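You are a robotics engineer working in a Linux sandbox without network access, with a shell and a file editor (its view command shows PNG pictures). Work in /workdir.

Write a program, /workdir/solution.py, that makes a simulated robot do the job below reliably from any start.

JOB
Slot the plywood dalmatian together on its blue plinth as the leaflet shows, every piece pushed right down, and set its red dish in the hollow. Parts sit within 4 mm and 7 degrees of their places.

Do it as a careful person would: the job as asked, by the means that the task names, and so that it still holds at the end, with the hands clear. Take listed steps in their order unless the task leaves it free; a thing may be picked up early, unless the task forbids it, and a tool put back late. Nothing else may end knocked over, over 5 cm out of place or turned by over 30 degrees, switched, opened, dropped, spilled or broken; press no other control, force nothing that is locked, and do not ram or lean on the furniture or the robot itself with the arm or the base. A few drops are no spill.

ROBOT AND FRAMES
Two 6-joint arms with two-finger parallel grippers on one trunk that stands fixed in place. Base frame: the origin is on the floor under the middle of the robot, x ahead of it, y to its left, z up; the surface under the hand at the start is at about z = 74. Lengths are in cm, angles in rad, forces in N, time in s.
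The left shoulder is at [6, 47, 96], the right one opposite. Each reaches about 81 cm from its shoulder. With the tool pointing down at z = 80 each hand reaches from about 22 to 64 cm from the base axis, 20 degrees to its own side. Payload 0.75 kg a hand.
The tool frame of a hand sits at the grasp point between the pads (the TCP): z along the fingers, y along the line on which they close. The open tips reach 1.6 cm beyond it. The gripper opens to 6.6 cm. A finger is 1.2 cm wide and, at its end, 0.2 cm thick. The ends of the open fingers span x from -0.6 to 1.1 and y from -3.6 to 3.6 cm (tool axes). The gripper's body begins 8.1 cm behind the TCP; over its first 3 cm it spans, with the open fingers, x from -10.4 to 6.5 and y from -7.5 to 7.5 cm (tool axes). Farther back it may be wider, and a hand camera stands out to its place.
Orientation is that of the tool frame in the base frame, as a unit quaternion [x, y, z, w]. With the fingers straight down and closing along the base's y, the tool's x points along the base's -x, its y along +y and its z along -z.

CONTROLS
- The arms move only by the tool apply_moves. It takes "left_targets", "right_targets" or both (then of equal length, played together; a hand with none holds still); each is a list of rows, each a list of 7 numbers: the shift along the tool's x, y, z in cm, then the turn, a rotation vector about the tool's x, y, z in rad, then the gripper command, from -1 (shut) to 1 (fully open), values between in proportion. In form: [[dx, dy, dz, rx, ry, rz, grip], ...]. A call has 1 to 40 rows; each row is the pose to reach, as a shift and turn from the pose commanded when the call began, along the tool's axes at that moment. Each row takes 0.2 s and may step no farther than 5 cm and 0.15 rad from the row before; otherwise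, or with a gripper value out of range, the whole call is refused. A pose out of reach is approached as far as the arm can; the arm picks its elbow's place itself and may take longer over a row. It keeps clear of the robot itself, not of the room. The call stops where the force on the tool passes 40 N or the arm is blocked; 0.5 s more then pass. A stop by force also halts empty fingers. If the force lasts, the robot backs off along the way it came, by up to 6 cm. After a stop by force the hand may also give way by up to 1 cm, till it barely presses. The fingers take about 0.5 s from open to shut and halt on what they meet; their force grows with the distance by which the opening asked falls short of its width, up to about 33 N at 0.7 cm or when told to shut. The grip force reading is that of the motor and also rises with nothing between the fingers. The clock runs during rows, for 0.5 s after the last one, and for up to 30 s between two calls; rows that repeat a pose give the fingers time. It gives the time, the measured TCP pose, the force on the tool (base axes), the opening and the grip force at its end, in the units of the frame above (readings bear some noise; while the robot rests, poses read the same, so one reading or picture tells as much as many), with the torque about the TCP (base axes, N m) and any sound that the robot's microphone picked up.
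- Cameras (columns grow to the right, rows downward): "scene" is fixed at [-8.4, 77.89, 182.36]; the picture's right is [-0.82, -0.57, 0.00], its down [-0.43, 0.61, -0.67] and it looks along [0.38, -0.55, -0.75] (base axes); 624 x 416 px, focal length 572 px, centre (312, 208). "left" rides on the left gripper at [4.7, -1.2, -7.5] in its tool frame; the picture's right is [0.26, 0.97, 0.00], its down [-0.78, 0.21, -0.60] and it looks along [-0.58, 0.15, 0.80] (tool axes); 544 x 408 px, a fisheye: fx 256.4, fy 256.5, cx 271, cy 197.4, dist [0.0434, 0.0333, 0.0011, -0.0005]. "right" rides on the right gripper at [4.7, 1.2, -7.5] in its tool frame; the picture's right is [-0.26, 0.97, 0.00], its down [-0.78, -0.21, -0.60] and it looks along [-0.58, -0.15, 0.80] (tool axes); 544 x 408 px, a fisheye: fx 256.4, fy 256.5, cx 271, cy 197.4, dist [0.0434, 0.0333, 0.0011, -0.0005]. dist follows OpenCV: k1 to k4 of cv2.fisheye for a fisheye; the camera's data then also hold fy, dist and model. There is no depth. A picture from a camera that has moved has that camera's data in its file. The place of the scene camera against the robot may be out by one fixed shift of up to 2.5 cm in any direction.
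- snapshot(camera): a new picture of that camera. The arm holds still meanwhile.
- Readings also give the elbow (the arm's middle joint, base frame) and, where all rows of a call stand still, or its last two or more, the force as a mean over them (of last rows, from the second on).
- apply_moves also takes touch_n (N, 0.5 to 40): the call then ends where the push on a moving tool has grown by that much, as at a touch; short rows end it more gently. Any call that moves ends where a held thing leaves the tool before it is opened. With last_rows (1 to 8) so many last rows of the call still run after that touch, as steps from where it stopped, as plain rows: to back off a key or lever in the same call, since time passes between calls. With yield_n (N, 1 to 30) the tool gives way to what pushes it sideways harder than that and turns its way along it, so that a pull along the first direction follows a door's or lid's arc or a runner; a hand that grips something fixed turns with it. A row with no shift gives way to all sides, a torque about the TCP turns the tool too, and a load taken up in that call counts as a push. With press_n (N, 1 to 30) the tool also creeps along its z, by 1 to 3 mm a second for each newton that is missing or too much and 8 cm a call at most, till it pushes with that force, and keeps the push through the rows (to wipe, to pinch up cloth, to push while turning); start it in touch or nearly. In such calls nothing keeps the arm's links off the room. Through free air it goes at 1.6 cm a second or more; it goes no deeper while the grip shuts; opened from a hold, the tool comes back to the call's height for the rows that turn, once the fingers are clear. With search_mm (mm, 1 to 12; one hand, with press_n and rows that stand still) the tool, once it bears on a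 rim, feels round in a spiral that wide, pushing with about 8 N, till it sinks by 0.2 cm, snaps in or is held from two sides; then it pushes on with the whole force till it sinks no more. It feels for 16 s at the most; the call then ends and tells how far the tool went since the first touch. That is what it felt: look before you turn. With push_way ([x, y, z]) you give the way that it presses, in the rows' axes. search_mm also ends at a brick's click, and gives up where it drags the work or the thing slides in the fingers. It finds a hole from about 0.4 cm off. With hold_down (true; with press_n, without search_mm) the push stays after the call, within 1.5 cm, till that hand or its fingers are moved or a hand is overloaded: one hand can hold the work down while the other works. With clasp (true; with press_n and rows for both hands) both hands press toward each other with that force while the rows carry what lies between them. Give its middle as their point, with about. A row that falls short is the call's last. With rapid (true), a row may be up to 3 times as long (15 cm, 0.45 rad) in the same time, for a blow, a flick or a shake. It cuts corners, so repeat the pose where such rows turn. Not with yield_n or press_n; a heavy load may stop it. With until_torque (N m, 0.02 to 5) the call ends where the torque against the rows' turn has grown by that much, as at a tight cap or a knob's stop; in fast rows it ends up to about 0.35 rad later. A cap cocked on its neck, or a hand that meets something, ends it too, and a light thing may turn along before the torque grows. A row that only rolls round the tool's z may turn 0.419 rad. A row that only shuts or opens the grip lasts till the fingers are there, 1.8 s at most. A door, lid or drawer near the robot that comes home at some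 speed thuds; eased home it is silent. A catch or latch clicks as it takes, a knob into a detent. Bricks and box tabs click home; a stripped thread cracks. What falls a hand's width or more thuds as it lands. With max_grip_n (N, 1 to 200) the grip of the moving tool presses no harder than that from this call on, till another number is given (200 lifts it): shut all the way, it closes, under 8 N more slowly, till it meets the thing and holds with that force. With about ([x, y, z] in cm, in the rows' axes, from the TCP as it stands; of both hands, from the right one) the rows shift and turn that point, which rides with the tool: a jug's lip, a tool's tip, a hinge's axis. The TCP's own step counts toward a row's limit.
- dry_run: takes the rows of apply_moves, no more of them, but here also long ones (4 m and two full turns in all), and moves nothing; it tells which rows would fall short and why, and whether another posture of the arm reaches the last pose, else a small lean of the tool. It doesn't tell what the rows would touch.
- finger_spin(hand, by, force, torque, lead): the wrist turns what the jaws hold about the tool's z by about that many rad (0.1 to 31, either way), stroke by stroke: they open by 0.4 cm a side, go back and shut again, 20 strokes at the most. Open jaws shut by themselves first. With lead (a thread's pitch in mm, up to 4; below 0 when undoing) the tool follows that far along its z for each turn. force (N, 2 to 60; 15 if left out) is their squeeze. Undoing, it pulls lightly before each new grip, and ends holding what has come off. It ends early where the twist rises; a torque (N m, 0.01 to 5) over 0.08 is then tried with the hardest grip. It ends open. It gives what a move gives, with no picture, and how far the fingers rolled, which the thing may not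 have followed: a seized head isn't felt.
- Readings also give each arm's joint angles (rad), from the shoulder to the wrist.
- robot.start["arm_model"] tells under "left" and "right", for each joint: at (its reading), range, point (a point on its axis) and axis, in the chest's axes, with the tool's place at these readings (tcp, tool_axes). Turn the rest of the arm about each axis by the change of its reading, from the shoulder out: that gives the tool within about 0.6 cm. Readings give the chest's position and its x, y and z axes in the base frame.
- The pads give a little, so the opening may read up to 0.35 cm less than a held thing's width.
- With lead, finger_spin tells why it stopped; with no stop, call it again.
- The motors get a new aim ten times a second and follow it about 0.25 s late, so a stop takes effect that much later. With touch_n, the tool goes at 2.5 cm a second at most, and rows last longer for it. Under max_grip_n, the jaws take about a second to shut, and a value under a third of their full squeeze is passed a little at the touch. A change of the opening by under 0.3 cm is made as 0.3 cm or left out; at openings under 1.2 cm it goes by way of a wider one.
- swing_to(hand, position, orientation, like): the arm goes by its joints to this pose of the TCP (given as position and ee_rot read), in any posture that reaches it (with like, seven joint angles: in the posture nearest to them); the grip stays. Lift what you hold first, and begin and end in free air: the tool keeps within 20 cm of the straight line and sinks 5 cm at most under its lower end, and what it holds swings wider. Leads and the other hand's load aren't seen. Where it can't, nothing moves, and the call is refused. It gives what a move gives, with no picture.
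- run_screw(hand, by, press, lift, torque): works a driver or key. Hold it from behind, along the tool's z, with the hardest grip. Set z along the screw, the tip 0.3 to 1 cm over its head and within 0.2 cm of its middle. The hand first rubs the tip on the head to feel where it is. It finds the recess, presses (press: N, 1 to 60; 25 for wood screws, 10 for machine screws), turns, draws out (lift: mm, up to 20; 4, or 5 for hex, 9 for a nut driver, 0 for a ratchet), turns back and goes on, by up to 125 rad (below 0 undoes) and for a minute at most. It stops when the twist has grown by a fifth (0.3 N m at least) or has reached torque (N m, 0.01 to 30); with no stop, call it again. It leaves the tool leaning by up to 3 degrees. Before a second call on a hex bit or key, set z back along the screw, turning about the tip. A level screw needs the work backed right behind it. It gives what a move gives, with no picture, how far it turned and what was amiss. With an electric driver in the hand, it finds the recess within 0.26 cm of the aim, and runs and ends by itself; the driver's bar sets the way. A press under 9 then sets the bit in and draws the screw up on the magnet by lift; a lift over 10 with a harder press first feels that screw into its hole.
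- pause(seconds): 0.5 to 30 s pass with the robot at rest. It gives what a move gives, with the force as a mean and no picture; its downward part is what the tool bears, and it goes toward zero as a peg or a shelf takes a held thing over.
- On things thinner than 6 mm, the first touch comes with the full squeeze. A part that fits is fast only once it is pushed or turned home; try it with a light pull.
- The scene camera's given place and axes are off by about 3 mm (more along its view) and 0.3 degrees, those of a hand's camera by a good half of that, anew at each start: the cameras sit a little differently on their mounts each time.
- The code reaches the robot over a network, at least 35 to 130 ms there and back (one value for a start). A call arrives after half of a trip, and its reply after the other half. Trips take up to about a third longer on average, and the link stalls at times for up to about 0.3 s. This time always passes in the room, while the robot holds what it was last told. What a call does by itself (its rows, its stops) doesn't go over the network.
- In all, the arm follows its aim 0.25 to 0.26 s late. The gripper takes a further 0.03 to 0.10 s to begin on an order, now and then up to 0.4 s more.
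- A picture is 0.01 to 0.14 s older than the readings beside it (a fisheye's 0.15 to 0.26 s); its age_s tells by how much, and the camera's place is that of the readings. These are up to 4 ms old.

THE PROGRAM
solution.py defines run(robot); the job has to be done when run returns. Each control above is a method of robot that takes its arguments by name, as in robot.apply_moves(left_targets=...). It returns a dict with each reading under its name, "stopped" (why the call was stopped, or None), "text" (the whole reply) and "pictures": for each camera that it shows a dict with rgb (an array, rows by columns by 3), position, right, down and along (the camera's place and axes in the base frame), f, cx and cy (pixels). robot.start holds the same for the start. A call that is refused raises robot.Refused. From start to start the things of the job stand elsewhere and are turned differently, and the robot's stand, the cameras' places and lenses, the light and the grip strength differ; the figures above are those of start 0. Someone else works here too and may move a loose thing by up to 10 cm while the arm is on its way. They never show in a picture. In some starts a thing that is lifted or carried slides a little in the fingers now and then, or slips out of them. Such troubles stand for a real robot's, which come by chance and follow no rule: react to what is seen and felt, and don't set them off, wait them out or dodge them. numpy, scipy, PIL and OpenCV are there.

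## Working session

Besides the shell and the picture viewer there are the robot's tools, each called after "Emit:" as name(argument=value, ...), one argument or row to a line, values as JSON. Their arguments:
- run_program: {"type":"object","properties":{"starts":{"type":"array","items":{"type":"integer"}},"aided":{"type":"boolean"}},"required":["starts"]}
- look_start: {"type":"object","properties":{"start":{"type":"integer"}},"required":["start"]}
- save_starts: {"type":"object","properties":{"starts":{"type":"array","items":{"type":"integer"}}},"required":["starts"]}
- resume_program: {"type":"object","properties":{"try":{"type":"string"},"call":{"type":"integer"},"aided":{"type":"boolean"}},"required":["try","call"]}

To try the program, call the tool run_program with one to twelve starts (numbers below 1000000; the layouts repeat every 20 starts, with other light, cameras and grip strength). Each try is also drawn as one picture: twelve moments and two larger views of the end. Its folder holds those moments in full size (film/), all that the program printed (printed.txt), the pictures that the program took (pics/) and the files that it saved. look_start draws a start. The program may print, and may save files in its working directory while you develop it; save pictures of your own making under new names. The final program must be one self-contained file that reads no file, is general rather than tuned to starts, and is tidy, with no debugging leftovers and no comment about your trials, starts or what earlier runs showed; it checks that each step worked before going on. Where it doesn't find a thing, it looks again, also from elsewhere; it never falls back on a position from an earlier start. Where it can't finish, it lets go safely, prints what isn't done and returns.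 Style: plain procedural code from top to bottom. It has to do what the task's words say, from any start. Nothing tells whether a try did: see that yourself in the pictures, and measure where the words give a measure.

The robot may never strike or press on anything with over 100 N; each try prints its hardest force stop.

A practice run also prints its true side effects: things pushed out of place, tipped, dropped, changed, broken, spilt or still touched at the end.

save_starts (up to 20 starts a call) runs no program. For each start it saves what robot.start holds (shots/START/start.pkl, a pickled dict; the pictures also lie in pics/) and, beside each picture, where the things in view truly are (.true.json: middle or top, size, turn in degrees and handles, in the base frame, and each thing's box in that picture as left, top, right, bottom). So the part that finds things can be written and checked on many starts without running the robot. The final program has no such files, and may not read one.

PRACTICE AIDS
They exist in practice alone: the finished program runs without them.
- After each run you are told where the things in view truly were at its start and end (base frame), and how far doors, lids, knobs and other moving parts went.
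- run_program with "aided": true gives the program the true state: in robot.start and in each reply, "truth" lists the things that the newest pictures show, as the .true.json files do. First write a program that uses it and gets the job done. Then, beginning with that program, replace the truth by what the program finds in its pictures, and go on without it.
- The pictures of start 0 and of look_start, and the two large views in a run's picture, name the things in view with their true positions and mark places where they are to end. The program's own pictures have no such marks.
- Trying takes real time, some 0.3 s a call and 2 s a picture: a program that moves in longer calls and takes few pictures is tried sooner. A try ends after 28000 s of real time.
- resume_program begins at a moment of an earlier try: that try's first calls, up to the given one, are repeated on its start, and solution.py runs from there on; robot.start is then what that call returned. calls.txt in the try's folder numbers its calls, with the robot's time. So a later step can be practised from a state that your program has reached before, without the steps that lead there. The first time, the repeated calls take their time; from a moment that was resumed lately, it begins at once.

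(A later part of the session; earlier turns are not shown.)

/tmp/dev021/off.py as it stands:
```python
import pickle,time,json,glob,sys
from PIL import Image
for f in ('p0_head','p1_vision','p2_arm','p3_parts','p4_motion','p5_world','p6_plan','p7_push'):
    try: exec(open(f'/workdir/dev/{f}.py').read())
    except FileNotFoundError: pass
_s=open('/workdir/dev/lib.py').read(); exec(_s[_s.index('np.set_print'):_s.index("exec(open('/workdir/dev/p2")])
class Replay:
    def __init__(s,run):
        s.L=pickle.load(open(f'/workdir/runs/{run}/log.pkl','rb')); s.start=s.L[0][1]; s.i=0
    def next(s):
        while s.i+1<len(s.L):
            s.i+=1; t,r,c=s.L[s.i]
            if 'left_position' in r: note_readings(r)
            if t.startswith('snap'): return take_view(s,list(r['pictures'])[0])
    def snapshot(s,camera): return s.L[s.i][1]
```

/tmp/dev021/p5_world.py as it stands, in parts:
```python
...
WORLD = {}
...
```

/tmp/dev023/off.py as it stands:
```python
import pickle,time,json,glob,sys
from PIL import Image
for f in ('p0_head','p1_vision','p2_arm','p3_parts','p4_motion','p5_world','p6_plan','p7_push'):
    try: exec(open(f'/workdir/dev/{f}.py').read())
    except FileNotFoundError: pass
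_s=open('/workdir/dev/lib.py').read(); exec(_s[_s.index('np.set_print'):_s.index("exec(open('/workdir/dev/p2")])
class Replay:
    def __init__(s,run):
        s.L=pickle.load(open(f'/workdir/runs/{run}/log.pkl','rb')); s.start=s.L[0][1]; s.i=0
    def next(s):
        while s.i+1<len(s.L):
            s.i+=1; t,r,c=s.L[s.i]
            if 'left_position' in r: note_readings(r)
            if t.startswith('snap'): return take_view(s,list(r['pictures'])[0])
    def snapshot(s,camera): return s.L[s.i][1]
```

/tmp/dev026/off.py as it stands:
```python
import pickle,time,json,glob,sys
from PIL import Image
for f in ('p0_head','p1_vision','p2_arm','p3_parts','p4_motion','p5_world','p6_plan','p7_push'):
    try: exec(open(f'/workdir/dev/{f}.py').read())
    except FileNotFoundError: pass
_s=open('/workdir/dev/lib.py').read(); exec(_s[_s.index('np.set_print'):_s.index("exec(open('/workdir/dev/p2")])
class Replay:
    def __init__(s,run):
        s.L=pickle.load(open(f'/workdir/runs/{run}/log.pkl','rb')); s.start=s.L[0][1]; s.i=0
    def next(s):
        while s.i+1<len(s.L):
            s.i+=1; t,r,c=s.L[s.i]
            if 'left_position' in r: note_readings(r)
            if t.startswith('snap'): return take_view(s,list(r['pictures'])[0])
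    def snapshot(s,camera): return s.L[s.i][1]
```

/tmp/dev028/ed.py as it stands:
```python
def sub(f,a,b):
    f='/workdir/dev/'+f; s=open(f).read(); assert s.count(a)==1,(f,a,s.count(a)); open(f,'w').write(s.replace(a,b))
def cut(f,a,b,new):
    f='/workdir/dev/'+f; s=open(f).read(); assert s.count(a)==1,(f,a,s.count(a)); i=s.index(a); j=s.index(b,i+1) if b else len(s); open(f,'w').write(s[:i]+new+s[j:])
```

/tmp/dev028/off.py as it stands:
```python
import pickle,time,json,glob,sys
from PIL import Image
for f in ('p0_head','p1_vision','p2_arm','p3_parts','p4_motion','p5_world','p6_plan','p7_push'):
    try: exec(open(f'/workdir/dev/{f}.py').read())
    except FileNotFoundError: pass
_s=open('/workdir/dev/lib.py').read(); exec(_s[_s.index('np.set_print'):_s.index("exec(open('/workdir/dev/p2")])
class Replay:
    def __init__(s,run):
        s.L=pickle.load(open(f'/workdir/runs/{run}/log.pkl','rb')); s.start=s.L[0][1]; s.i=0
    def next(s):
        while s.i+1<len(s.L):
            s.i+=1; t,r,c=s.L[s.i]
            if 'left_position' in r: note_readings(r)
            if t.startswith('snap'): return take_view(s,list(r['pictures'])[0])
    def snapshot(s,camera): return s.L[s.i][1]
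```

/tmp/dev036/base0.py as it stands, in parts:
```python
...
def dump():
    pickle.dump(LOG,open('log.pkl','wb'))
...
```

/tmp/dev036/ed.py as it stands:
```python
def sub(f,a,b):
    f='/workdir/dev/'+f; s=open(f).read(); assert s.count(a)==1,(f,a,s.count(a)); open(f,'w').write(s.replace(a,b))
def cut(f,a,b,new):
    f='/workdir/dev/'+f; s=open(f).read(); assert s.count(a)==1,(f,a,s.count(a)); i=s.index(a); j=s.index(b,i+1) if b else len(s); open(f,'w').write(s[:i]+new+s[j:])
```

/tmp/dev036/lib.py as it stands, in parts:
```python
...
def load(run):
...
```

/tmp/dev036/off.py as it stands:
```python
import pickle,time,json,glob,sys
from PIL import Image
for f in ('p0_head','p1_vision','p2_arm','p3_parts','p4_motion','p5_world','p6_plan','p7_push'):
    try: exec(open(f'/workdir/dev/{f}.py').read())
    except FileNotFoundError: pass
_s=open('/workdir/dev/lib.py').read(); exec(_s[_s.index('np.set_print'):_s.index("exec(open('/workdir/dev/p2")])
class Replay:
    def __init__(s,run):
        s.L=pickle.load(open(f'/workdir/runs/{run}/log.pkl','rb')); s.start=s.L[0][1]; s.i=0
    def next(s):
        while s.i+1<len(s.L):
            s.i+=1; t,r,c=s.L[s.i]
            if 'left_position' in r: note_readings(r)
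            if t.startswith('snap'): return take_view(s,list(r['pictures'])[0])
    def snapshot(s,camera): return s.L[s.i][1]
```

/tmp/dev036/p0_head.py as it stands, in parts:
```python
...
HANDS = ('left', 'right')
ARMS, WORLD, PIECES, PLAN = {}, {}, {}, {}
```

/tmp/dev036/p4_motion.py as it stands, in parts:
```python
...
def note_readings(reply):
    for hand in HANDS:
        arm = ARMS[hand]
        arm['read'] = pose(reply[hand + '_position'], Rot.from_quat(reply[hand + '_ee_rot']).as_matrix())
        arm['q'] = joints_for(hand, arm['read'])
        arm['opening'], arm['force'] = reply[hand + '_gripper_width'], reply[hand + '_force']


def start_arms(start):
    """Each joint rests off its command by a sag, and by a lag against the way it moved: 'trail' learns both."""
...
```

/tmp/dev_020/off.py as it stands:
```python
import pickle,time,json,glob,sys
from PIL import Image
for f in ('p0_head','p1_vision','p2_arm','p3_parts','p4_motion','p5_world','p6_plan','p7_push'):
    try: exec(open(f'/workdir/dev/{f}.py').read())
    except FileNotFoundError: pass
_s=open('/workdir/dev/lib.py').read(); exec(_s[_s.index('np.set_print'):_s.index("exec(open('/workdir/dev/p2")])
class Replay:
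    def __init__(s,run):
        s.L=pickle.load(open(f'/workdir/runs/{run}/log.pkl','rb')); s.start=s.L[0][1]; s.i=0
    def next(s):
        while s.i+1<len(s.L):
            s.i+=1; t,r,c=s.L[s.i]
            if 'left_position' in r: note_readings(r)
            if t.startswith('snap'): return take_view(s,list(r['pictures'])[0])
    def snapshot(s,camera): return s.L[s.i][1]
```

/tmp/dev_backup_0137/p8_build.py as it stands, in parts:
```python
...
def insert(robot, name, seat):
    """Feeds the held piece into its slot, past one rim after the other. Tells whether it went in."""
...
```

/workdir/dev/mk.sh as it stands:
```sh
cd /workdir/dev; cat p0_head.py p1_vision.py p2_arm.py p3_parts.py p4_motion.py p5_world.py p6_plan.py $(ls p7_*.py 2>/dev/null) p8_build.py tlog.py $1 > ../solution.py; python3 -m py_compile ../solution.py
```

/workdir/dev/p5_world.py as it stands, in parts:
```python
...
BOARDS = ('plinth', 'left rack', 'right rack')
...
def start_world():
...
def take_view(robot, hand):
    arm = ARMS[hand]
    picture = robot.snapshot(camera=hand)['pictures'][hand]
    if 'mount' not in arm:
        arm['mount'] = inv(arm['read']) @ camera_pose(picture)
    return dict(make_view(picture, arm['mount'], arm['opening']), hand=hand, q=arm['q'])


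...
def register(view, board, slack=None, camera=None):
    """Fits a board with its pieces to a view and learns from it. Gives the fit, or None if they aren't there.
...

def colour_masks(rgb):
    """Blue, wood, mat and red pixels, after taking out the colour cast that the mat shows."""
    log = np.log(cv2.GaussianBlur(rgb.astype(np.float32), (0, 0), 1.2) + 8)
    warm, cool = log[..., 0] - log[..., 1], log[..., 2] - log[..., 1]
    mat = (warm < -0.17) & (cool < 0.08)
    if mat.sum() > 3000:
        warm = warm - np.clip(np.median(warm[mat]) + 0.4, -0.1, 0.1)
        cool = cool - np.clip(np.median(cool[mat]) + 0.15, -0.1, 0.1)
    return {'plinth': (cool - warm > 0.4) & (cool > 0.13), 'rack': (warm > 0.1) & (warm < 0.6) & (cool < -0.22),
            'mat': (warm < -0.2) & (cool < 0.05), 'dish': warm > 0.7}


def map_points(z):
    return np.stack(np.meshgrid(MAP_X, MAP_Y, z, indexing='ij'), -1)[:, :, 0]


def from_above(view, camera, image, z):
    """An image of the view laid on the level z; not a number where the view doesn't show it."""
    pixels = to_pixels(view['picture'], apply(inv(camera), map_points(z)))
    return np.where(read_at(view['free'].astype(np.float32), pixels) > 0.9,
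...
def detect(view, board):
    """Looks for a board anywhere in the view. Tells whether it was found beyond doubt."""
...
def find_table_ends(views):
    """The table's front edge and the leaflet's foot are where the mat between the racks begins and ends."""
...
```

View /tmp/x.png

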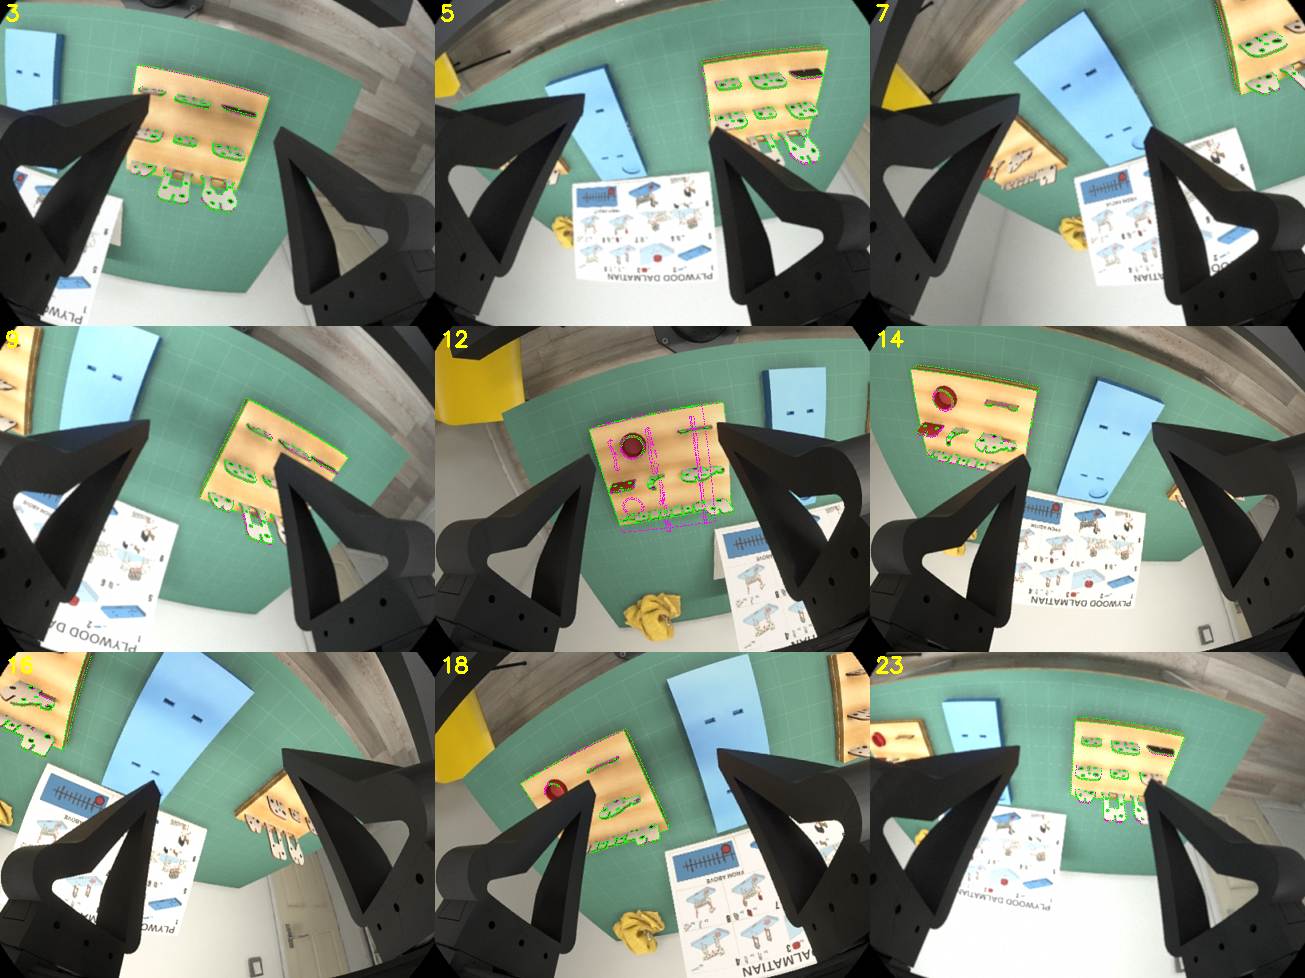

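```bash
cd /workdir && cat > /tmp/cm.py <<'EOF'
exec(open('/workdir/dev/off.py').read())
import os
out={}
seen=set()
for d in sorted(glob.glob('/workdir/runs/0[123]*_start*'),reverse=True):
    st=d.split('start')[1]
    if st in seen or not os.path.exists(d+'/log.pkl') or os.path.getsize(d+'/log.pkl')<5e6: continue
    L=pickle.load(open(d+'/log.pkl','rb'))
    snaps=[l[1] for l in L[:20] if l[0].startswith('snap')]
    if len(snaps)<8 or L[0][1]['clock']>1: continue
    seen.add(st)
    out[st]=dict(start={k:v for k,v in L[0][1].items() if k!='pictures'},log=[(t,r) for t,r,c in L[1:(72 if st=='136' else 20)]],run=os.path.basename(d))
    print(st,end=' ',flush=True)
pickle.dump(out,open('/tmp/surveys.pkl','wb'))
EOF
python3 /tmp/cm.py; ls -la /tmp/surveys.pkl; ls shots | head -50; sed -n 1,140p dev/p1_vision.py
```

```text
139 137 136 135 134 133 132 131 125 120 118 107 112 110 109 108 106 104 103 102 101 100 5 29 20 19 18 17 16 15 14 13 12 11 9 3 10 4 8 7 6 2 1 0 25 23 -rw-r--r-- 1 agent agent 264682207 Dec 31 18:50 /tmp/surveys.pkl
0
1
10
11
12
13
14
15
16
17
18
19
2
3
4
5
6
7
8
9
# ---------------------------------------------------------------- geometry

def turn(axis, degrees):
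    return Rot.from_euler(axis, degrees, degrees=True).as_matrix()


def pose(position=(0, 0, 0), rotation=np.eye(3)):
    T = np.eye(4)
    T[:3, :3], T[:3, 3] = rotation, position
    return T


def inv(T):
    return pose(-T[:3, :3].T @ T[:3, 3], T[:3, :3].T)


def apply(T, points):
    return np.asarray(points, float) @ T[:3, :3].T + T[:3, 3]


def nudge(d):
    """The pose of a shift d[:3] and a rotation vector d[3:]."""
    return pose(d[:3], Rot.from_rotvec(d[3:]).as_matrix())


def gap(A, B):
    """Shift and rotation vector from pose A to pose B, in A's axes."""
    D = inv(A) @ B
    return np.r_[D[:3, 3], Rot.from_matrix(D[:3, :3]).as_rotvec()]


def unit(v):
    return v / np.maximum(np.linalg.norm(v, axis=-1, keepdims=True), 1e-9)


def spread(cm, degrees):
    return np.r_[np.ones(3) * cm, np.radians(np.ones(3) * degrees)]


# ---------------------------------------------------------------- shapes

COLOURS = {
    'unknown': (90, 90, 90), 'mat': (66, 107, 93), 'blue': (100, 158, 225), 'blue side': (42, 82, 122),
    'blue slot': (42, 72, 110), 'hollow': (78, 125, 185), 'wood': (208, 165, 117), 'wood side': (112, 80, 45),
    'white': (128, 124, 120), 'cut': (95, 64, 46), 'spot': (31, 29, 28), 'red': (148, 34, 28), 'stud': (130, 104, 42),
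    'black': (35, 29, 25), 'tan': (114, 88, 53), 'dish rim': (235, 70, 63), 'dish': (135, 25, 24)}
LABEL = {name: k for k, name in enumerate(COLOURS)}
TONE_AXES = np.array([(1, 1, 1), (1, 0, -1), (1, -2, 1)]).T / np.sqrt([3, 2, 6]) * (0.75, 1.5, 1.5)
SHARPNESS = (0.68, 0.35, 0.39)


def tone(rgb):
    """Brightness and two hues on a log scale. Brightness, which shadows change, counts less."""
    return (np.log(rgb + 25.0) @ TONE_AXES).astype(np.float32)


LOG_COLOURS = tone(np.array(list(COLOURS.values())))


def circle(u, v, radius, n=20):
    a = np.arange(n) * 2 * np.pi / n
    return np.c_[u + radius * np.cos(a), v + radius * np.sin(a)]


def rectangle(u, v, width, height):
    return np.array([(-1, -1), (1, -1), (1, 1), (-1, 1)]) * (width / 2, height / 2) + (u, v)


def along_outline(outline, step):
    """Points spaced along a closed outline, with its direction at each."""
    points, ways = [], []
    for a, b in zip(outline, np.roll(outline, -1, 0)):
        n = max(1, round(np.linalg.norm(b - a) / step))
        points += [a + (b - a) * (k + 0.5) / n for k in range(n)]
        ways += [unit(b - a)] * n
    return np.array(points), np.array(ways)


def make_shape(outline, thick, face, side, marks=(), step=0.15, faces=2):
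    """A slab: an outline in (u, v), thick along w, with coloured marks. A symmetric one looks alike from behind."""
    outline = np.array(outline, float)
    low, high = outline.min(0), outline.max(0)
    flip = -1 if np.allclose(np.sort(outline[:, 0]), np.sort(-outline[:, 0])) else 1
    cell = 0.02
    chart = np.zeros(np.ceil((high - low)[::-1] / cell).astype(int) + 2, np.uint8)
    points, ways = [], []
    for line, label, pitch in [(outline, face, step)] + [(m, name, min(step, 0.2)) for m, name in marks]:
        inside = chart > 0
        cv2.fillPoly(chart, [np.round((line - low) / cell * 8).astype(np.int32)], LABEL[label], shift=3)
        if line is not outline:
            chart[~inside] = 0
        p, t = along_outline(line, pitch)
        for w, sense in [(thick / 2, 1), (-thick / 2, flip)][:faces]:
            points.append(np.c_[p * (sense, 1), np.full(len(p), w)])
            ways.append(np.c_[t * (sense, 1), np.zeros(len(p))])
    return {'outline': outline, 'low': np.r_[low, -thick / 2], 'high': np.r_[high, thick / 2], 'cell': cell,
            'chart': chart, 'flip': flip, 'side': LABEL[side], 'points': np.concatenate(points),
            'ways': np.concatenate(ways)}


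def cast(origin, rays, bodies):
    """Distance, colour label and body number of what each ray meets first."""
    far = np.minimum((TABLE_Z - origin[2]) / np.minimum(rays[:, 2], -1e-6), 500)
    x = origin[0] + far * rays[:, 0]
    label = LABEL['mat'] * ((far < 500) & (x > WORLD['front'] + 0.7) & (x < WORLD['back']))
    owner = np.full(len(rays), -1)
    slabs = [(number, slab, T @ pose((0, 0, w))) for number, (shape, T) in enumerate(bodies)
             for slab, w in [(shape, 0)] + shape.get('feet', [])]
    for number, shape, T in slabs:
        o, d = apply(inv(T), origin), rays @ T[:3, :3]
        d = np.where(np.abs(d) < 1e-9, 1e-9, d)
        a, b = (shape['low'] - o) / d, (shape['high'] - o) / d
        first, last = np.minimum(a, b), np.maximum(a, b)
        k = np.nonzero((first.max(1) < last.min(1)) & (last.min(1) > 0) & (first.max(1) < far))[0]
        if not len(k):
            continue
        d, t0, t1 = d[k], first[k, 2], last[k, 2]
        on_face = (o[:2] + t0[:, None] * d[:, :2]) * (shape['flip'] if o[2] < 0 else 1, 1)
        cell = np.round((on_face - shape['low'][:2]) / shape['cell'])
        within = (cell >= 0).all(1) & (cell < shape['chart'].shape[::-1]).all(1) & (t0 > 0)
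        cell = np.where(within[:, None], cell, 0).astype(int)
        met = np.where(within, shape['chart'][cell[:, 1], cell[:, 0]], 0)
        t = np.where(met > 0, t0, np.inf)
        m = np.nonzero(met == 0)[0]
        if len(m):
            start = shape['outline'] - o[:2]
            edge = np.roll(start, -1, 0) - start
            cross = d[m, :1] * edge[:, 1] - d[m, 1:2] * edge[:, 0] + 1e-12
            s = (start[:, 0] * edge[:, 1] - start[:, 1] * edge[:, 0]) / cross
            f = (start[:, 0] * d[m, 1:2] - start[:, 1] * d[m, :1]) / cross
            good = (f >= 0) & (f <= 1) & (s > np.maximum(t0[m, None], 0)) & (s < t1[m, None])
            t[m], met[m] = np.where(good, s, np.inf).min(1), shape['side']
        nearer = t < far[k]
        k = k[nearer]
        far[k], label[k], owner[k] = t[nearer], met[nearer], number
    return far, label, owner


# ---------------------------------------------------------------- cameras
```

```bash
cd /workdir && sed -n 140,357p dev/p1_vision.py
```

```text
def fisheye(lens, angle):
    """How far from the picture's centre, in focal lengths, a ray at this angle lands."""
    return angle * np.polyval(np.r_[lens['dist'][::-1], 1], np.minimum(angle * angle, 2.5))


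def to_pixels(lens, X):
    """Pixels of points given in the camera's axes."""
    r = np.maximum(np.hypot(X[..., 0], X[..., 1]), 1e-9)
    t = np.arctan2(r, X[..., 2])
    scale = fisheye(lens, t) / r
    return np.stack([lens['cx'] + lens['f'] * scale * X[..., 0], lens['cy'] + lens['fy'] * scale * X[..., 1]], -1)


def to_rays(lens, pixels):
    """Unit rays in the camera's axes through these pixels."""
    q = (pixels - (lens['cx'], lens['cy'])) / (lens['f'], lens['fy'])
    r = np.maximum(np.linalg.norm(q, axis=-1), 1e-9)
    angles = np.linspace(0, 1.5, 600)
    t = np.interp(r, fisheye(lens, angles), angles)
    return np.concatenate([q * (np.sin(t) / r)[..., None], np.cos(t)[..., None]], -1)


def camera_pose(picture):
    axes = np.array([picture['right'], picture['down'], picture['along']], float).T
    return pose(picture['position'], Rot.from_matrix(axes).as_matrix())


FINGER_HULLS = [
    np.array([(0.85, 0, 1.7), (0.85, 0.2, 1.7), (0.05, 0, 1.7), (0.05, 0.2, 1.7), (2.1, 0.2, -3.5), (2.1, 2.0, -3.5),
              (-2.7, 0.4, -5.5), (-2.7, 2.5, -5.5)]),
    np.array([(x, y, z) for x, z in [(2.6, -5.7), (2.75, -4.7), (2.2, -3.75), (1.2, -3.4), (-2.7, -5.5), (-2.7, -8)]
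              for y in (0.2, 2.7)] + [(1.6, 0.2, -8), (1.6, 3.6, -8)])]


def free_pixels(picture, mount, opening):
    """Where the picture shows the room: not its rim, nor the hand's own fingers."""
    v, u = np.indices(picture['rgb'].shape[:2])
    free = (np.hypot(u - picture['cx'], v - picture['cy']) < 288) & (v > 3) & (v < 376) & (u > 3) & (u < u.max() - 3)
    fingers = np.zeros(free.shape, np.uint8)
    for side in (-1, 1):
        for hull in FINGER_HULLS:
            P = apply(inv(mount), hull * (1, side, 1) + (0, side * opening / 2, 0))
            P = ((P[:, None] + P[None]) / 2).reshape(-1, 3)
            cv2.fillConvexPoly(fingers, cv2.convexHull(to_pixels(picture, P).astype(np.int32)), 1)
    return free & (cv2.dilate(fingers, np.ones((11, 11), np.uint8)) == 0)


# ---------------------------------------------------------------- fitting shapes to a picture

def read_at(image, pixels):
    p = pixels.astype(np.float32)
    return cv2.remap(image, p[..., 0], p[..., 1], cv2.INTER_LINEAR, borderMode=cv2.BORDER_REPLICATE)


def edge_points(shape, T, eye):
    """A body's edge points, in its own axes and in the room, and their directions. Some depend on the eye's place."""
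    u, v = (shape['outline'] - apply(inv(T), eye)[:2]).T
    facing = u * np.roll(v, -1) > v * np.roll(u, -1)
    across = [(*corner, w * shape['high'][2]) for corner in shape['outline'][facing != np.roll(facing, 1)]
              for w in (-0.6, -0.2, 0.2, 0.6)]
    points = np.r_[shape['points'], np.reshape(across, (-1, 3))]
    return points, apply(T, points), np.r_[shape['ways'], np.tile((0, 0, 1), (len(across), 1))] @ T[:3, :3].T


def seen_edges(view, camera, bodies, wanted):
    """The edge points of the wanted bodies that the camera should see, with the step in colour across each."""
    lens, back = view['picture'], inv(camera)
    parts = [edge_points(*bodies[k], camera[:3, 3]) for k in wanted]
    local, world, way = (np.concatenate(column) for column in zip(*parts))
    owner = np.repeat(wanted, [len(part[0]) for part in parts])
    pixel = to_pixels(lens, apply(back, world))
    tangent = (to_pixels(lens, apply(back, world + 0.01 * way)) - pixel) * 100
    at = np.clip(np.round(pixel).astype(int), 0, np.array(view['free'].shape[::-1]) - 1)
    k = np.nonzero(view['free'][at[:, 1], at[:, 0]])[0]
    sight = world[k] - camera[:3, 3]
    k = k[cast(camera[:3, 3], unit(sight), bodies)[0] > np.linalg.norm(sight, axis=1) - 0.06]
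    heading = (np.arctan2(tangent[k, 1], tangent[k, 0]) // 0.8).astype(int) + 4
    k = k[np.unique(((at[k, 0] // 2) * 1000 + at[k, 1] // 2) * 10 + heading, return_index=True)[1]]
    normal = unit(tangent[k])[:, ::-1] * (1, -1)
    across = pixel[k, None] + normal[:, None] * np.array([-1.3, 1.3, -2.8, 2.8])[:, None]
    rays = to_rays(lens, across.reshape(-1, 2)) @ camera[:3, :3].T
    label = cast(camera[:3, 3], rays, bodies)[1].reshape(-1, 4)
    sides = LOG_COLOURS[label[:, :2]]
    step = (sides[:, 1] - sides[:, 0]) * SHARPNESS
    size = np.linalg.norm(step, axis=1)
    scatter = np.square([0.33, 0.085, 0.05]) + (step * (0.25, 0.45, 0.45)) ** 2
    scatter += (np.abs(sides).max(1) * (0, 0.13, 0.13)) ** 2
    worth = np.minimum(size / 0.36, 1) ** 2 * 0.4 ** (label[:, :2] != label[:, 2:]).sum(1)
    edges = {'local': local[k], 'owner': owner[k], 'normal': normal, 'step': step, 'scatter': scatter, 'worth': worth}
    return {key: values[(size > 0.14) & (label > 0).all(1)] for key, values in edges.items()}


def edge_motion(view, camera, bodies, edges, loose):
    """Pixels of the edge points, and how they move as the camera and each loose body are nudged."""
    X = np.zeros((len(edges['owner']), 3))
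    J = np.zeros((len(X), 3, 6 + 6 * len(loose)))
    for k in np.unique(edges['owner']):
        m = edges['owner'] == k
        X[m] = apply(inv(camera) @ bodies[k][1], edges['local'][m])
    for column, (frame, members) in enumerate([(view['pivot'], None)] + loose):
        m = np.ones(len(X), bool) if members is None else np.isin(edges['owner'], members)
        F = frame if members is None else inv(camera) @ frame
        block = np.zeros((m.sum(), 3, 6))
        block[:, :, :3] = F[:3, :3]
        block[:, :, 3:] = np.cross(F[:3, :3].T[None], (X[m] - F[:3, 3])[:, None]).transpose(0, 2, 1)
        J[m, :, 6 * column:6 * column + 6] = -block if members is None else block
    pixel = to_pixels(view['picture'], X)
    D = np.stack([(to_pixels(view['picture'], X + 1e-3 * e) - pixel) * 1e3 for e in np.eye(3)], -1)
    return pixel, D @ J


def muted(step):
    """A step in colour with its brightness capped, as a face in the light may be far brighter than usual."""
    return np.concatenate([0.8 * np.tanh(step[..., :1] / 0.8), step[..., 1:]], -1)


def match_edges(view, pixel, edges, reach):
    """How far along its normal each edge point finds its edge in the picture, and how clear that edge is."""
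    s = np.arange(-np.ceil(reach) - 2, np.ceil(reach) + 2.1, 0.5)
    normal = edges['normal']
    line = pixel[:, None] + normal[:, None] * s[:, None]
    side = normal[:, None, ::-1] * (0.8, -0.8)
    profile = (read_at(view['log'], line + side) + read_at(view['log'], line - side)) / 2
    change = profile[:, 4:] - profile[:, :-4]
    s = s[2:-2]
    glare = (change - edges['step'][:, None])[..., :1] * (0, 0.2, 0.07)
    unlike = ((muted(change) - muted(edges['step'][:, None])) ** 2 / (edges['scatter'][:, None] + glare ** 2)).sum(2)
    size = np.linalg.norm(change, axis=2)
    clear = np.clip(size / 0.12 - 0.4, 0, 1) * np.minimum(3 * np.exp(-unlike / 2), 1)
    clear *= read_at(view['free'].astype(np.float32), line[:, 2:-2]) > 0.5
    peak = (size[:, 1:-1] >= size[:, :-2]) & (size[:, 1:-1] > size[:, 2:])
    score = peak * (clear * np.tanh(size / 0.3) * np.exp(-0.5 * (s / (0.8 * reach)) ** 2))[:, 1:-1]
    k, n = score.argmax(1) + 1, np.arange(len(pixel))
    a, b, c = size[n, k - 1], size[n, k], size[n, k + 1]
    shift = s[k] + 0.25 * np.clip((a - c) / np.minimum(a - 2 * b + c, -1e-6), -1, 1)
    shift += BLOOM * change[n, k, 0] * np.abs(change[n, k, 0])
    return shift, clear[n, k] * (score.max(1) > 0)


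def coarse_search(view, pixel, motion, edges, sigma):
    """The nudge within about sigma that lays the edge points best on edges of the picture."""
    rng = np.random.default_rng(0)
    k = rng.permutation(len(pixel))[:350]
    pixel, motion = pixel[k], motion[k]
    template = (edges['normal'][k, :, None] * unit(edges['step'][k])[:, None]).reshape(-1, 6).astype(np.float32)
    size = np.linalg.norm(edges['step'][k], axis=1)
    mean, root = np.zeros(len(sigma)), np.diag(sigma)
    rows, columns = view['free'].shape
    for _ in range(9):
        wobble = np.sqrt(np.mean(np.sum((motion @ root) ** 2, axis=(1, 2))))
        if wobble < 1.2:
            break
        blur = float(np.clip(wobble / 5, 1.0, 5.0))
        soft = cv2.GaussianBlur(view['log'], (0, 0), blur)
        slope = np.concatenate([np.gradient(soft, axis=1), np.gradient(soft, axis=0)], 2) * (2.5 * blur + 1)
        slope *= view['free'][..., None]
        tries = mean + rng.standard_normal((1200, len(sigma))) @ root.T
        at = np.round(pixel + np.einsum('nij,kj->kni', motion, tries)).astype(int)
        found = slope[np.clip(at[..., 1], 0, rows - 1), np.clip(at[..., 0], 0, columns - 1)]
        score = np.tanh(np.einsum('knc,nc->kn', found, template) / (1.1 * size)).mean(1)
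        score -= 0.002 * ((tries / sigma) ** 2).sum(1)
        best = tries[np.argsort(-score)[:30]]
        mean = best[:10].mean(0)
        root = np.linalg.cholesky(0.8 * np.cov(best.T) + 0.15 * root @ root.T)
    return mean


def fit(view, camera, camera_sigma, bodies, wanted, loose=(), search=True):
    """Moves the camera and the loose groups of bodies until the wanted bodies' edges lie on the picture's.

    bodies: (shape, pose) pairs. loose: (frame, body numbers, sigma) for each group that may be off as one.
    Gives the camera, the bodies, each body's count of edge points and of those found, and the remaining doubt.
    """
    sigma = np.concatenate([camera_sigma] + [group[2] for group in loose]) + 1e-6
    x = np.zeros(len(sigma))

    def placed():
        moved, frames = list(bodies), []
        for n, (frame, members, _) in reversed(list(enumerate(loose))):
            shift = frame @ nudge(x[6 * n + 6:6 * n + 12]) @ inv(frame)
            frames = [(shift @ f if set(m) <= set(members) else f, m) for f, m in frames]
            frames.insert(0, (shift @ frame, members))
            for k in members:
                moved[k] = (moved[k][0], shift @ moved[k][1])
        return camera @ view['pivot'] @ nudge(x[:6]) @ inv(view['pivot']), moved, frames

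    result = {'camera': camera, 'bodies': list(bodies), 'doubt': np.diag(sigma ** 2), 'hits': np.zeros(len(bodies)),
              'count': np.zeros(len(bodies))}
    for stage, reach in enumerate([0] * search + [6, 4, 3, 2.5, 2, 2, 1.5, 1.5]):
        now, moved, frames = placed()
        if stage in (0, 1, 3, 6):
            edges = seen_edges(view, now, moved, wanted)
        if len(edges['owner']) < 12:
            return result
        pixel, motion = edge_motion(view, now, moved, edges, frames)
        if reach == 0:
            x += coarse_search(view, pixel, motion, edges, sigma)
            continue
        shift, clear = match_edges(view, pixel, edges, reach)
        A = np.einsum('ni,nij->nj', edges['normal'], motion)
        step = np.zeros(len(x))
        for _ in range(4):
            weight = clear / (1 + ((shift - A @ step) / (0.25 * reach)) ** 2) ** 2 / EDGE_NOISE ** 2
            H = A.T @ (A * weight[:, None]) + np.diag(sigma ** -2)
            step = np.linalg.solve(H, A.T @ (weight * shift) - x / sigma ** 2)
        x += step
    now, moved, _ = placed()
    hit = (clear > 0.3) & (np.abs(shift - A @ step) < 1.1)
    count = np.bincount(edges['owner'], edges['worth'], len(bodies))
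    result.update(pixel=pixel, hit=hit)  # DEBUG
    return dict(result, camera=now, bodies=moved, count=count, doubt=np.linalg.inv(H),
                hits=np.bincount(edges['owner'], hit * edges['worth'], len(bodies)))


def make_view(picture, mount, opening):
    smooth = cv2.GaussianBlur(picture['rgb'].astype(np.float32), (0, 0), 0.5)
    return {'picture': picture, 'log': tone(smooth), 'free': free_pixels(picture, mount, opening), 'pivot': inv(mount)}
```

```bash
cd /workdir && cat > /tmp/cm2.py <<'EOF'
exec(open('/workdir/dev/off.py').read())
S=pickle.load(open('/tmp/surveys.pkl','rb'))
for st,D in sorted(S.items(),key=lambda x:int(x[0])):
    for hand in HANDS:
        vals=[];woods=[];mats=[]
        for t,r in D['log'][:19]:
            if not t.startswith('snap') or hand not in r['pictures']: continue
            rgb=r['pictures'][hand]['rgb']
            g=cv2.GaussianBlur(rgb.astype(np.float32),(0,0),1.2)
            log=np.log(g+8); warm,cool=log[...,0]-log[...,1],log[...,2]-log[...,1]
            mat=(warm<-0.17)&(cool<0.08)&(cool<-0.02)
            b=(cool-warm>0.15)&(cool>0.04)&(g[...,2]>120)
            n,lab,stats,_=cv2.connectedComponentsWithStats(cv2.erode(b.astype(np.uint8),np.ones((5,5),np.uint8)))
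            if n<2: continue
            k=1+stats[1:,4].argmax()
            if stats[k,4]<2000: continue
            m=colour_masks(rgb)
            vals.append(np.r_[np.median(g[lab==k],0),np.median(g[mat],0),m['plinth'][lab==k].mean()])
        if vals:
            v=np.median(vals,0); print(st,hand[0],v[:3].astype(int),v[3:6].astype(int),np.round([x[6] for x in vals],2),end=' | ')
    print()
EOF
python3 /tmp/cm2.py | cut -c1-170
```

```text
0 l [122 179 235] [ 82 117 104] [1. 1. 1. 1.] | 0 r [163 220 254] [ 98 135 120] [0.08 0.15 0.66 0.11] | 
1 l [115 164 208] [ 76 108  90] [1. 1. 1. 1.] | 1 r [118 174 216] [ 71 108  91] [1. 1. 1. 1.] | 
2 l [139 192 244] [ 98 132 110] [1. 1. 1. 1.] | 2 r [113 166 214] [ 77 111  94] [1. 1. 1. 1.] | 
3 l [ 93 138 182] [63 92 80] [1. 1. 1. 1.] | 3 r [109 165 221] [66 97 86] [1. 1. 1. 1.] | 
4 l [106 165 221] [ 77 114 100] [1. 1. 1. 1.] | 4 r [129 191 246] [ 84 123 108] [1.   0.98 1.   1.  ] | 
5 l [105 158 203] [63 92 78] [1. 1. 1. 1.] | 5 r [118 160 205] [ 77 100  84] [1. 1. 1. 1.] | 
6 l [128 170 206] [ 90 118  93] [1. 1. 1. 1.] | 6 r [135 184 229] [ 85 117  96] [1. 1. 1. 1.] | 
7 l [106 156 203] [ 74 106  91] [1. 1. 1. 1.] | 7 r [126 184 238] [ 79 113  97] [0.99 0.99 1.   1.  ] | 
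8 l [103 147 190] [68 97 82] [1. 1. 1. 1.] | 8 r [119 169 219] [ 72 102  87] [1. 1. 1. 1.] | 
9 l [ 94 135 173] [53 76 64] [1. 1. 1. 1.] | 9 r [107 151 191] [61 85 70] [1. 1. 1. 1.] | 
10 l [104 147 184] [70 97 79] [1. 1. 1. 1.] | 10 r [121 169 213] [ 73 100  82] [1. 1. 1. 1.] | 
11 l [ 96 146 202] [ 69 102  94] [1. 1. 1. 1.] | 11 r [135 194 248] [ 83 120 109] [1.   0.68] | 
12 l [143 192 232] [ 90 120  96] [1. 1. 1. 1.] | 12 r [152 205 245] [ 87 115  94] [1. 1. 1. 1.] | 
13 l [106 140 179] [70 89 75] [1. 1. 1. 1.] | 13 r [132 181 227] [ 80 111  93] [1. 1. 1. 1.] | 
14 l [111 147 178] [ 79 104  82] [1. 1. 1. 1.] | 14 r [130 181 223] [ 82 113  91] [1. 1. 1. 1.] | 
15 l [102 149 187] [69 96 78] [1. 1. 1. 1.] | 15 r [115 165 205] [67 96 79] [1. 1. 1.] | 
16 l [121 183 245] [ 82 121 107] [0.99 1.   1.   1.  ] | 16 r [162 227 254] [108 149 126] [0.11 0.44 0.78 0.33] | 
17 l [118 172 219] [ 84 120 102] [1. 1. 1. 1.] | 17 r [125 176 224] [ 83 115  97] [1. 1. 1. 1.] | 
18 l [121 163 207] [ 82 109  92] [1. 1. 1. 1.] | 18 r [138 191 244] [ 84 117 102] [1. 1. 1. 1.] | 
19 l [ 94 142 192] [ 69 100  88] [1. 1. 1. 1.] | 19 r [120 178 240] [ 82 118 106] [0.99 0.99 1.   0.81] | 
20 l [109 153 191] [ 76 103  83] [1. 1. 1. 1.] | 20 r [127 179 224] [ 80 112  91] [1. 1. 1. 1.] | 
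23 l [ 93 134 172] [63 87 72] [1. 1. 1. 1.] | 23 r [ 99 142 182] [64 92 76] [1. 1. 1. 1.] | 
25 l [ 86 132 180] [58 87 78] [1. 1. 1. 1.] | 25 r [140 208 254] [ 91 132 114] [1.   1.   1.   0.39] | 
29 l [106 161 210] [ 68 104  91] [1. 1. 1. 1.] | 29 r [158 210 253] [ 89 122 107] [0.81 1.   0.65 0.85] | 
100 l [112 164 209] [ 76 108  90] [1. 1. 1. 1.] | 100 r [122 174 218] [ 79 112  92] [1. 1. 1. 1.] | 
101 l [141 194 247] [ 97 135 116] [0.96 1.   1.   0.97] | 101 r [179 238 254] [110 153 131] [0.02 0.06 0.05] | 
102 l [121 179 243] [ 86 123 111] [1.   0.99 1.   1.  ] | 102 r [119 171 224] [ 81 116 105] [1. 1. 1. 1.] | 
103 l [129 180 229] [ 88 125 110] [0.98 1.   1.   0.78] | 103 r [123 175 221] [ 79 114 100] [1. 1. 1. 1.] | 
104 l [102 154 209] [ 72 104  92] [1. 1. 1. 1.] | 104 r [132 185 237] [ 83 115  99] [1. 1. 1. 1.] | 
106 l [ 96 136 173] [66 93 77] [1. 1. 1. 1.] | 106 r [117 164 206] [ 76 107  88] [1. 1. 1. 1.] | 
107 l [120 172 221] [ 85 123 104] [1. 1. 1. 1.] | 107 r [130 183 231] [ 82 113  94] [1. 1. 1. 1.] | 
108 l [ 97 145 197] [68 99 89] [1. 1. 1. 1.] | 108 r [135 195 253] [ 80 115 101] [1. 1. 1. 1.] | 
109 l [107 148 189] [ 74 102  86] [1. 1. 1. 1.] | 109 r [139 181 227] [ 81 107  90] [1. 1. 1. 1.] | 
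110 l [120 173 232] [ 83 118 105] [1. 1. 1. 1.] | 110 r [127 186 243] [ 79 118 108] [1.   0.84 1.   1.  ] | 
112 l [104 156 207] [ 71 105  91] [1. 1. 1. 1.] | 112 r [110 160 210] [ 76 107  93] [1. 1. 1. 1.] | 
118 l [133 188 241] [ 74 108  98] [0.64 0.87 0.74 0.53] | 118 r [152 203 246] [ 86 119 102] [0.75 0.69 0.61] | 
120 l [115 164 216] [68 97 84] [1. 1. 1. 1.] | 120 r [123 172 212] [ 78 108  87] [1. 1. 1. 1.] | 
125 l [108 160 195] [57 85 71] [1. 1. 1. 1.] | 125 r [132 178 219] [ 72 100  83] [1. 1. 1. 1.] | 
131 l [ 95 147 194] [ 68 102  88] [1. 1. 1. 1.] | 131 r [119 188 247] [ 74 113 100] [1. 1. 1.] | 
132 l [109 150 189] [ 77 102  84] [1. 1. 1. 1.] | 132 r [126 174 216] [ 81 112  92] [1. 1. 1. 1.] | 
133 l [106 159 217] [ 73 108  97] [1. 1. 1. 1.] | 133 r [127 176 229] [ 87 123 107] [1. 1. 1. 1.] | 
134 l [167 228 254] [121 169 145] [0.33 0.76 0.18] | 134 r [172 226 249] [108 146 118] [0.99 0.7  0.54 0.36] | 
135 l [107 164 228] [ 70 105  97] [1. 1. 1. 1.] | 135 r [137 195 248] [ 80 113  97] [1. 1. 1. 1.] | 
136 l [171 232 254] [111 159 140] [0.05 0.06 0.26 0.  ] | 136 r [165 217 242] [101 142 120] [0.02 0.33 0.58 0.5 ] | 
137 l [106 156 200] [ 74 106  88] [1. 1. 1. 1.] | 137 r [120 170 217] [ 84 115  94] [1. 1. 1. 1.] | 
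139 l [107 153 196] [ 75 106  90] [1. 1. 1. 1.] | 139 r [123 176 222] [ 82 116  97] [1. 1. 1. 1.] | 
```

```bash
cd /workdir && cat > /tmp/e2.py <<'EOF'
import sys; sys.path.insert(0,'/workdir/dev')
from ed import *
cut('p5_world.py','def colour_masks(rgb):','def map_points(z):','''def colour_masks(rgb):
    """Blue, wood, mat and red pixels, after taking out the colour cast that the mat shows.

    Where a colour's strongest channel is overexposed, the other two have to tell it.
    """
    soft = cv2.GaussianBlur(rgb.astype(np.float32), (0, 0), 1.2)
    log, glaring = np.log(soft + 8), soft > 225
    warm, cool = log[..., 0] - log[..., 1], log[..., 2] - log[..., 1]
    pale_blue, pale_wood = glaring[..., 2] & (warm < -0.12), glaring[..., 0] & (cool < -0.2) & (cool > -0.5)
    mat = (warm < -0.17) & (cool < 0.08) & ~pale_blue
    if mat.sum() > 3000:
        warm = warm - np.clip(np.median(warm[mat]) + 0.4, -0.1, 0.1)
        cool = cool - np.clip(np.median(cool[mat]) + 0.15, -0.1, 0.1)
    return {'plinth': (cool - warm > 0.4) & (cool > 0.13) | pale_blue,
            'rack': (warm > 0.1) & (warm < 0.6) & (cool < -0.22) | pale_wood,
            'mat': (warm < -0.2) & (cool < 0.05) & ~pale_blue, 'dish': warm > 0.7}


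''')
EOF
python3 /tmp/e2.py; cat > /tmp/sr.py <<'EOF'
# replay surveys with a gain: sr.py gain [starts]
import os; os.environ['OMP_NUM_THREADS']='1'; os.environ['OPENBLAS_NUM_THREADS']='1'
exec(open('/workdir/dev/off.py').read())
cv2.setNumThreads(1)
def DEBUG(*a): pass
S=pickle.load(open('/tmp/surveys.pkl','rb'))
gain=float(sys.argv[1]); sel=sys.argv[2:] or sorted(S,key=int)
class R:
    def snapshot(s,camera): return s.r
for st in sel:
    D=S[st]; ARMS.clear(); start_arms(D['start']); start_world(); rob=R(); out={b:'' for b in BOARDS}; views=[]; sh=[]
    truth=[t for t in D['start'].get('truth',[]) if 'plinth' in t['name']]
    for t,r in D['log'][:19]:
        if 'left_position' in r: note_readings(r)
        if not t.startswith('snap'): continue
        hand=list(r['pictures'])[0]; p=dict(r['pictures'][hand]); p['rgb']=np.clip(p['rgb']*gain,0,255).astype(np.uint8)
        rob.r={'pictures':{hand:p}}; view=take_view(rob,hand); views.append(view)
        for b in (hand+' rack','plinth'):
            res=b in WORLD['known'] and register(view,b)
            if res and b=='plinth': sh.append(res['hits'].sum()/res['count'].sum())
            out[b]+='r' if res else 'D' if detect(view,b) else '.'
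    s=''
    if len(WORLD['known'])==3:
        find_table_ends(views); s=f"{WORLD['front']} {WORLD['back']}"
        if truth: x=WORLD['x'][24:27]; s+=f" err {np.round(x[:2]-truth[0]['centre'][:2],1)} {(np.degrees(x[2])-truth[0]['yaw']+180)%360-180:.0f}"
    print(gain,st,*out.values(),s,np.round(np.mean(sh),2) if sh else '',flush=True)
EOF
(python3 /tmp/sr.py 1 136 134 101 16 0 118 29 9 25 106 > /tmp/sr1.txt 2>&1 &  python3 /tmp/sr.py 1.15 136 134 101 16 0 118 > /tmp/sr2.txt 2>&1; python3 /tmp/sr.py 0.75 9 25 23 106  >> /tmp/sr2.txt 2>&1; wait); cat /tmp/sr1.txt /tmp/sr2.txt
```

```text
1.0 136 .Drrrrrr Drrr Drrr 29.0 68.0 err [0.3 0.4] 0 0.92
1.0 134 .Drrrrrr Drrr .Drr 24.0 63.0 err [ 0.5 -0.4] -1 0.94
1.0 101 Drrrrrrr Dr.r .Drr 13.5 61.0 err [ 0.2 -0.3] -1 0.88
1.0 16 .Drrrrrr Drrr Drrr 29.0 68.0 err [0.3 0.4] 0 0.89
1.0 0 .Drrrrrr Drrr .Drr 24.0 63.5 err [ 0.2 -0.5] -1 0.96
1.0 118 Drrrrrrr Dr.r .Drr 18.5 58.5 err [-0.7 -0.1] -0 0.91
1.0 29 Drrrrrrr Dr.r .Drr 19.0 55.5 err [ 0.1 -0.2] -0 0.94
1.0 9 Drrrrrrr Dr.r .Drr 19.0 55.5 err [ 0.  -0.2] -0 0.96
1.0 25 .Drrrrrr Drrr .Drr 24.0 63.5 err [ 0.1 -0.4] -1 0.93
1.0 106 .Drrrrrr Drrr .Drr 24.0 63.5 err [0.1 0.2] 0 0.94
1.15 136 ..Drrrrr Drrr Drrr 29.0 68.0 err [0.3 0.3] 0 0.83
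1.15 134 .Drr.rrr Drrr .Drr 24.0 62.5 err [ 0.5 -0.4] -1 0.84
1.15 101 Drrr.rr. Dr.r .Drr 13.5 61.0 err [ 0.2 -0.3] -1 0.8
1.15 16 .Drrr.rr Drrr Drrr 29.0 68.0 err [0.3 0.4] 0 0.78
1.15 0 .Drr.rrr Drrr .Drr 24.0 63.5 err [ 0.2 -0.4] -1 0.83
1.15 118 Drrr..r. Dr.r .Drr 18.5 58.5 err [-0.6 -0.1] 0 0.84
0.75 9 Drrrrrrr Dr.r .Drr 19.0 55.5 err [ 0.1 -0.1] -0 0.97
0.75 25 .Drrrrrr Drrr .Drr 24.0 63.5 err [ 0.1 -0.4] -1 0.94
0.75 23 .Drrrrrr Drrr Drrr 18.5 58.0 err [-0.7 -0.3] 0 0.91
0.75 106 .Drrrrrr Drrr .Drr 24.0 63.5 err [0.2 0.2] 0 0.95
```

```bash
cd /workdir && cat /tmp/fb.py; grep -n "#####\|MISS\|BESIDE\|PUT BACK\|STRAIGHTEN" runs/037_start125/debug.txt | cut -c1-100 | tr '\n' ';'; echo; grep -n "#####\|MISS\|BESIDE\|PUT BACK\|STRAIGHTEN" runs/037_start133/debug.txt | cut -c1-100 | tr '\n' ';'; echo;  grep -n "#####\|MISS\|BESIDE\|PUT BACK\|STRAIGHTEN" runs/037_start118/debug.txt | cut -c1-40 | tr '\n' ';'
```

```text
import pickle,sys,glob,numpy as np,os
from multiprocessing import Pool
D=sys.argv[1]
src=''.join(open(f'{D}/{f}').read() for f in ['p0_head.py','p1_vision.py','p2_arm.py','p3_parts.py'])
exec(src); cv2.setNumThreads(1)
B=pickle.load(open('/tmp/bench.pkl','rb'))
def one(k):
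    it=B[k]; f=it['f']; WORLD.update(front=it['ends'][0],back=it['ends'][1])
    view=make_view(it['pic'],f['mount'],f['opening']); b=[(SHAPES[n],T) for n,T in f['bodies']]
    r=fit(view,f['out'],f['sigma'],b,f['wanted'],f['loose'],False)
    rng=np.random.default_rng(k); s=spread(0.45,1.4); d=rng.standard_normal(6)*s*0.7
    q=fit(view,f['out']@view['pivot']@nudge(d)@inv(view['pivot']),s,b,f['wanted'],f['loose'],True)
    e=gap(r['camera']@view['pivot'],q['camera']@view['pivot'])
    return it['run'],r['hits'].sum()/max(r['count'].sum(),1),q['hits'].sum()/max(q['count'].sum(),1),np.linalg.norm(e[:3]),r['count'].sum(),gap(f['out']@view['pivot'],r['camera']@view['pivot'])
R=Pool(2).map(one,range(len(B))); pickle.dump(R,open(sys.argv[2],'wb'))
np.set_printoptions(precision=2,suppress=True)
a=np.array([r[1:5] for r in R]); m=np.array([r[0]=='028_start118' for r in R]); g=a[:,0]>0.6
print('share',np.percentile(a[~m,0],[2,10,50]),'118',np.sort(a[m,0]),'count',np.median(a[:,3]))
print('perturbed: err',np.percentile(a[g,2],[50,90,97]),'lost',np.mean(a[g,1]<a[g,0]-0.15), 'moved',np.percentile([np.linalg.norm(r[5][:3]) for r in R],[50,90]))
4:##### dish 18;42:##### front legs 71;64:##### hind legs 98;76:MISS 1.07;89:##### backbone 126;127:##### large rib a 160;157:##### large rib b 191;187:##### large rib c 219;217:##### small rib a 248;246:##### small rib b 283;264:MISS 2.21;270:MISS 2.23;276:MISS 2.24;282:MISS 2.18;287:MISS 2.19;292:MISS 2.15;297:MISS 2.09;304:MISS 2.26;310:MISS 2.17;315:MISS 2.22;321:MISS 2.23;327:MISS 2.13;328:PUT BACK small rib b;335:MISS 1.46;342:MISS 1.48;347:MISS 1.47;382:##### collar 412;405:##### rump 440;433:##### tail 475;455:MISS 0.78;466:##### head 513;489:##### bone 538;515:##### ears 561;539:STRAIGHTEN ears [ 0.15  0.07  0.17  0.18 -0.17 -0.29] 0.60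 False [1.79 3.79 0.  ];548:##### review 606;
4:##### dish 18;81:##### front legs 122;99:##### hind legs 145;111:MISS 1.16;116:MISS 1.44;123:MISS 1.51;132:MISS 1.51;141:MISS 1.33;148:MISS 1.47;164:##### backbone 214;196:MISS 1.81;208:MISS 1.86;218:MISS 1.76;236:##### large rib a 271;267:##### large rib b 304;297:##### large rib c 339;333:##### small rib a 377;360:##### small rib b 412;380:MISS 1.94;387:MISS 1.92;394:MISS 2.27;401:MISS 2.25;409:MISS 1.90;416:MISS 1.83;423:MISS 2.15;429:MISS 1.90;434:MISS 2.18;440:MISS 1.86;458:##### collar 509;482:##### rump 540;508:##### tail 568;531:##### head 593;556:  AMISS collar #611 0.87 [-0.09  0.   -0.43  1.39  0.48  1.09];559:##### collar 614;562:  AMISS collar #616 0.30 75.04;566:  AMISS collar #618 0.14 75.34;570:  AMISS collar #620 0.12 53.33;574:  AMISS collar #622 0.03 72.29;577:##### head 623;579:##### bone 625;588:  AMISS dish #634 0.09 43.80;604:##### ears 646;630:##### review 676;
4:##### dish 18;69:##### front legs 108;87:##### hind legs 137;106:##### backbone 159;144:##### large rib a 193;174:##### large rib b 225;188:MISS 3.56;195:MISS 3.60;202:MISS 3.60;212:MISS 2.62;217:MISS 2.97;226:MISS 3.09;235:MISS 3.06;247:MISS 2.51;261:  AMISS backbone #307 0.78 [0.3  0.0;263:  AMISS large rib a #307 0.66 [-0.12;264:  RECEIVER AMISS #307;265:BESIDE;269:  AMISS dish #311 0.07 45.80;270:  AMISS backbone #311 0.94 [ 0.19  0;271:  RECEIVER AMISS #311;275:  AMISS dish #315 0.64 [-0.49 -0.28 ;277:  AMISS front legs #315 0.78 [-0.1  ;278:  AMISS backbone #315 0.93 [ 0.13  0;281:  AMISS dish #317 0.71 [-0.38 -0.14 ;282:  AMISS backbone #317 0.96 [ 0.17  0;286:MISS 5.62;288:  AMISS dish #322 0.96 [-0.31 -0.08 ;289:  AMISS backbone #322 0.99 [ 0.1   0;294:  AMISS dish #326 0.93 [-0.24 -0.05 ;302:  AMISS backbone #335 0.98 [ 0.07  0;307:MISS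 2.59;309:  AMISS backbone #340 0.97 [ 0.09  0;310:  RECEIVER AMISS #340;311:PUT BACK large rib b;323:##### backbone 358;325:##### large rib b 361;354:  AMISS backbone #391 0.94 [ 0.09  0;357:##### backbone 394;359:##### large rib b 397;362:##### large rib c 400;392:##### small rib a 432;420:##### small rib b 455;440:MISS 1.84;445:MISS 2.08;450:MISS 2.15;455:MISS 2.05;460:MISS 2.56;476:##### collar 511;499:##### rump 539;529:##### tail 574;552:##### head 600;577:##### bone 627;604:STRAIGHTEN bone [-0.11  0.    0.16  ;622:MISS 0.55;634:  AMISS head #670 0.15 94.13;635:  RECEIVER AMISS #670;636:BESIDE;640:  AMISS head #674 0.67 [-0.13  0.48 ;644:  AMISS head #676 0.80 [-0.13  0.25 ;651:  AMISS head #681 0.57 [-0.1   0.13 ;659:  AMISS head #686 0.69 [-0.08  0.32 ;662:##### head 689;665:STRAIGHTEN head [-0.11  0.23 -0.02  ;681:##### bone 705;685:##### ears 707;709:##### review 732;
```

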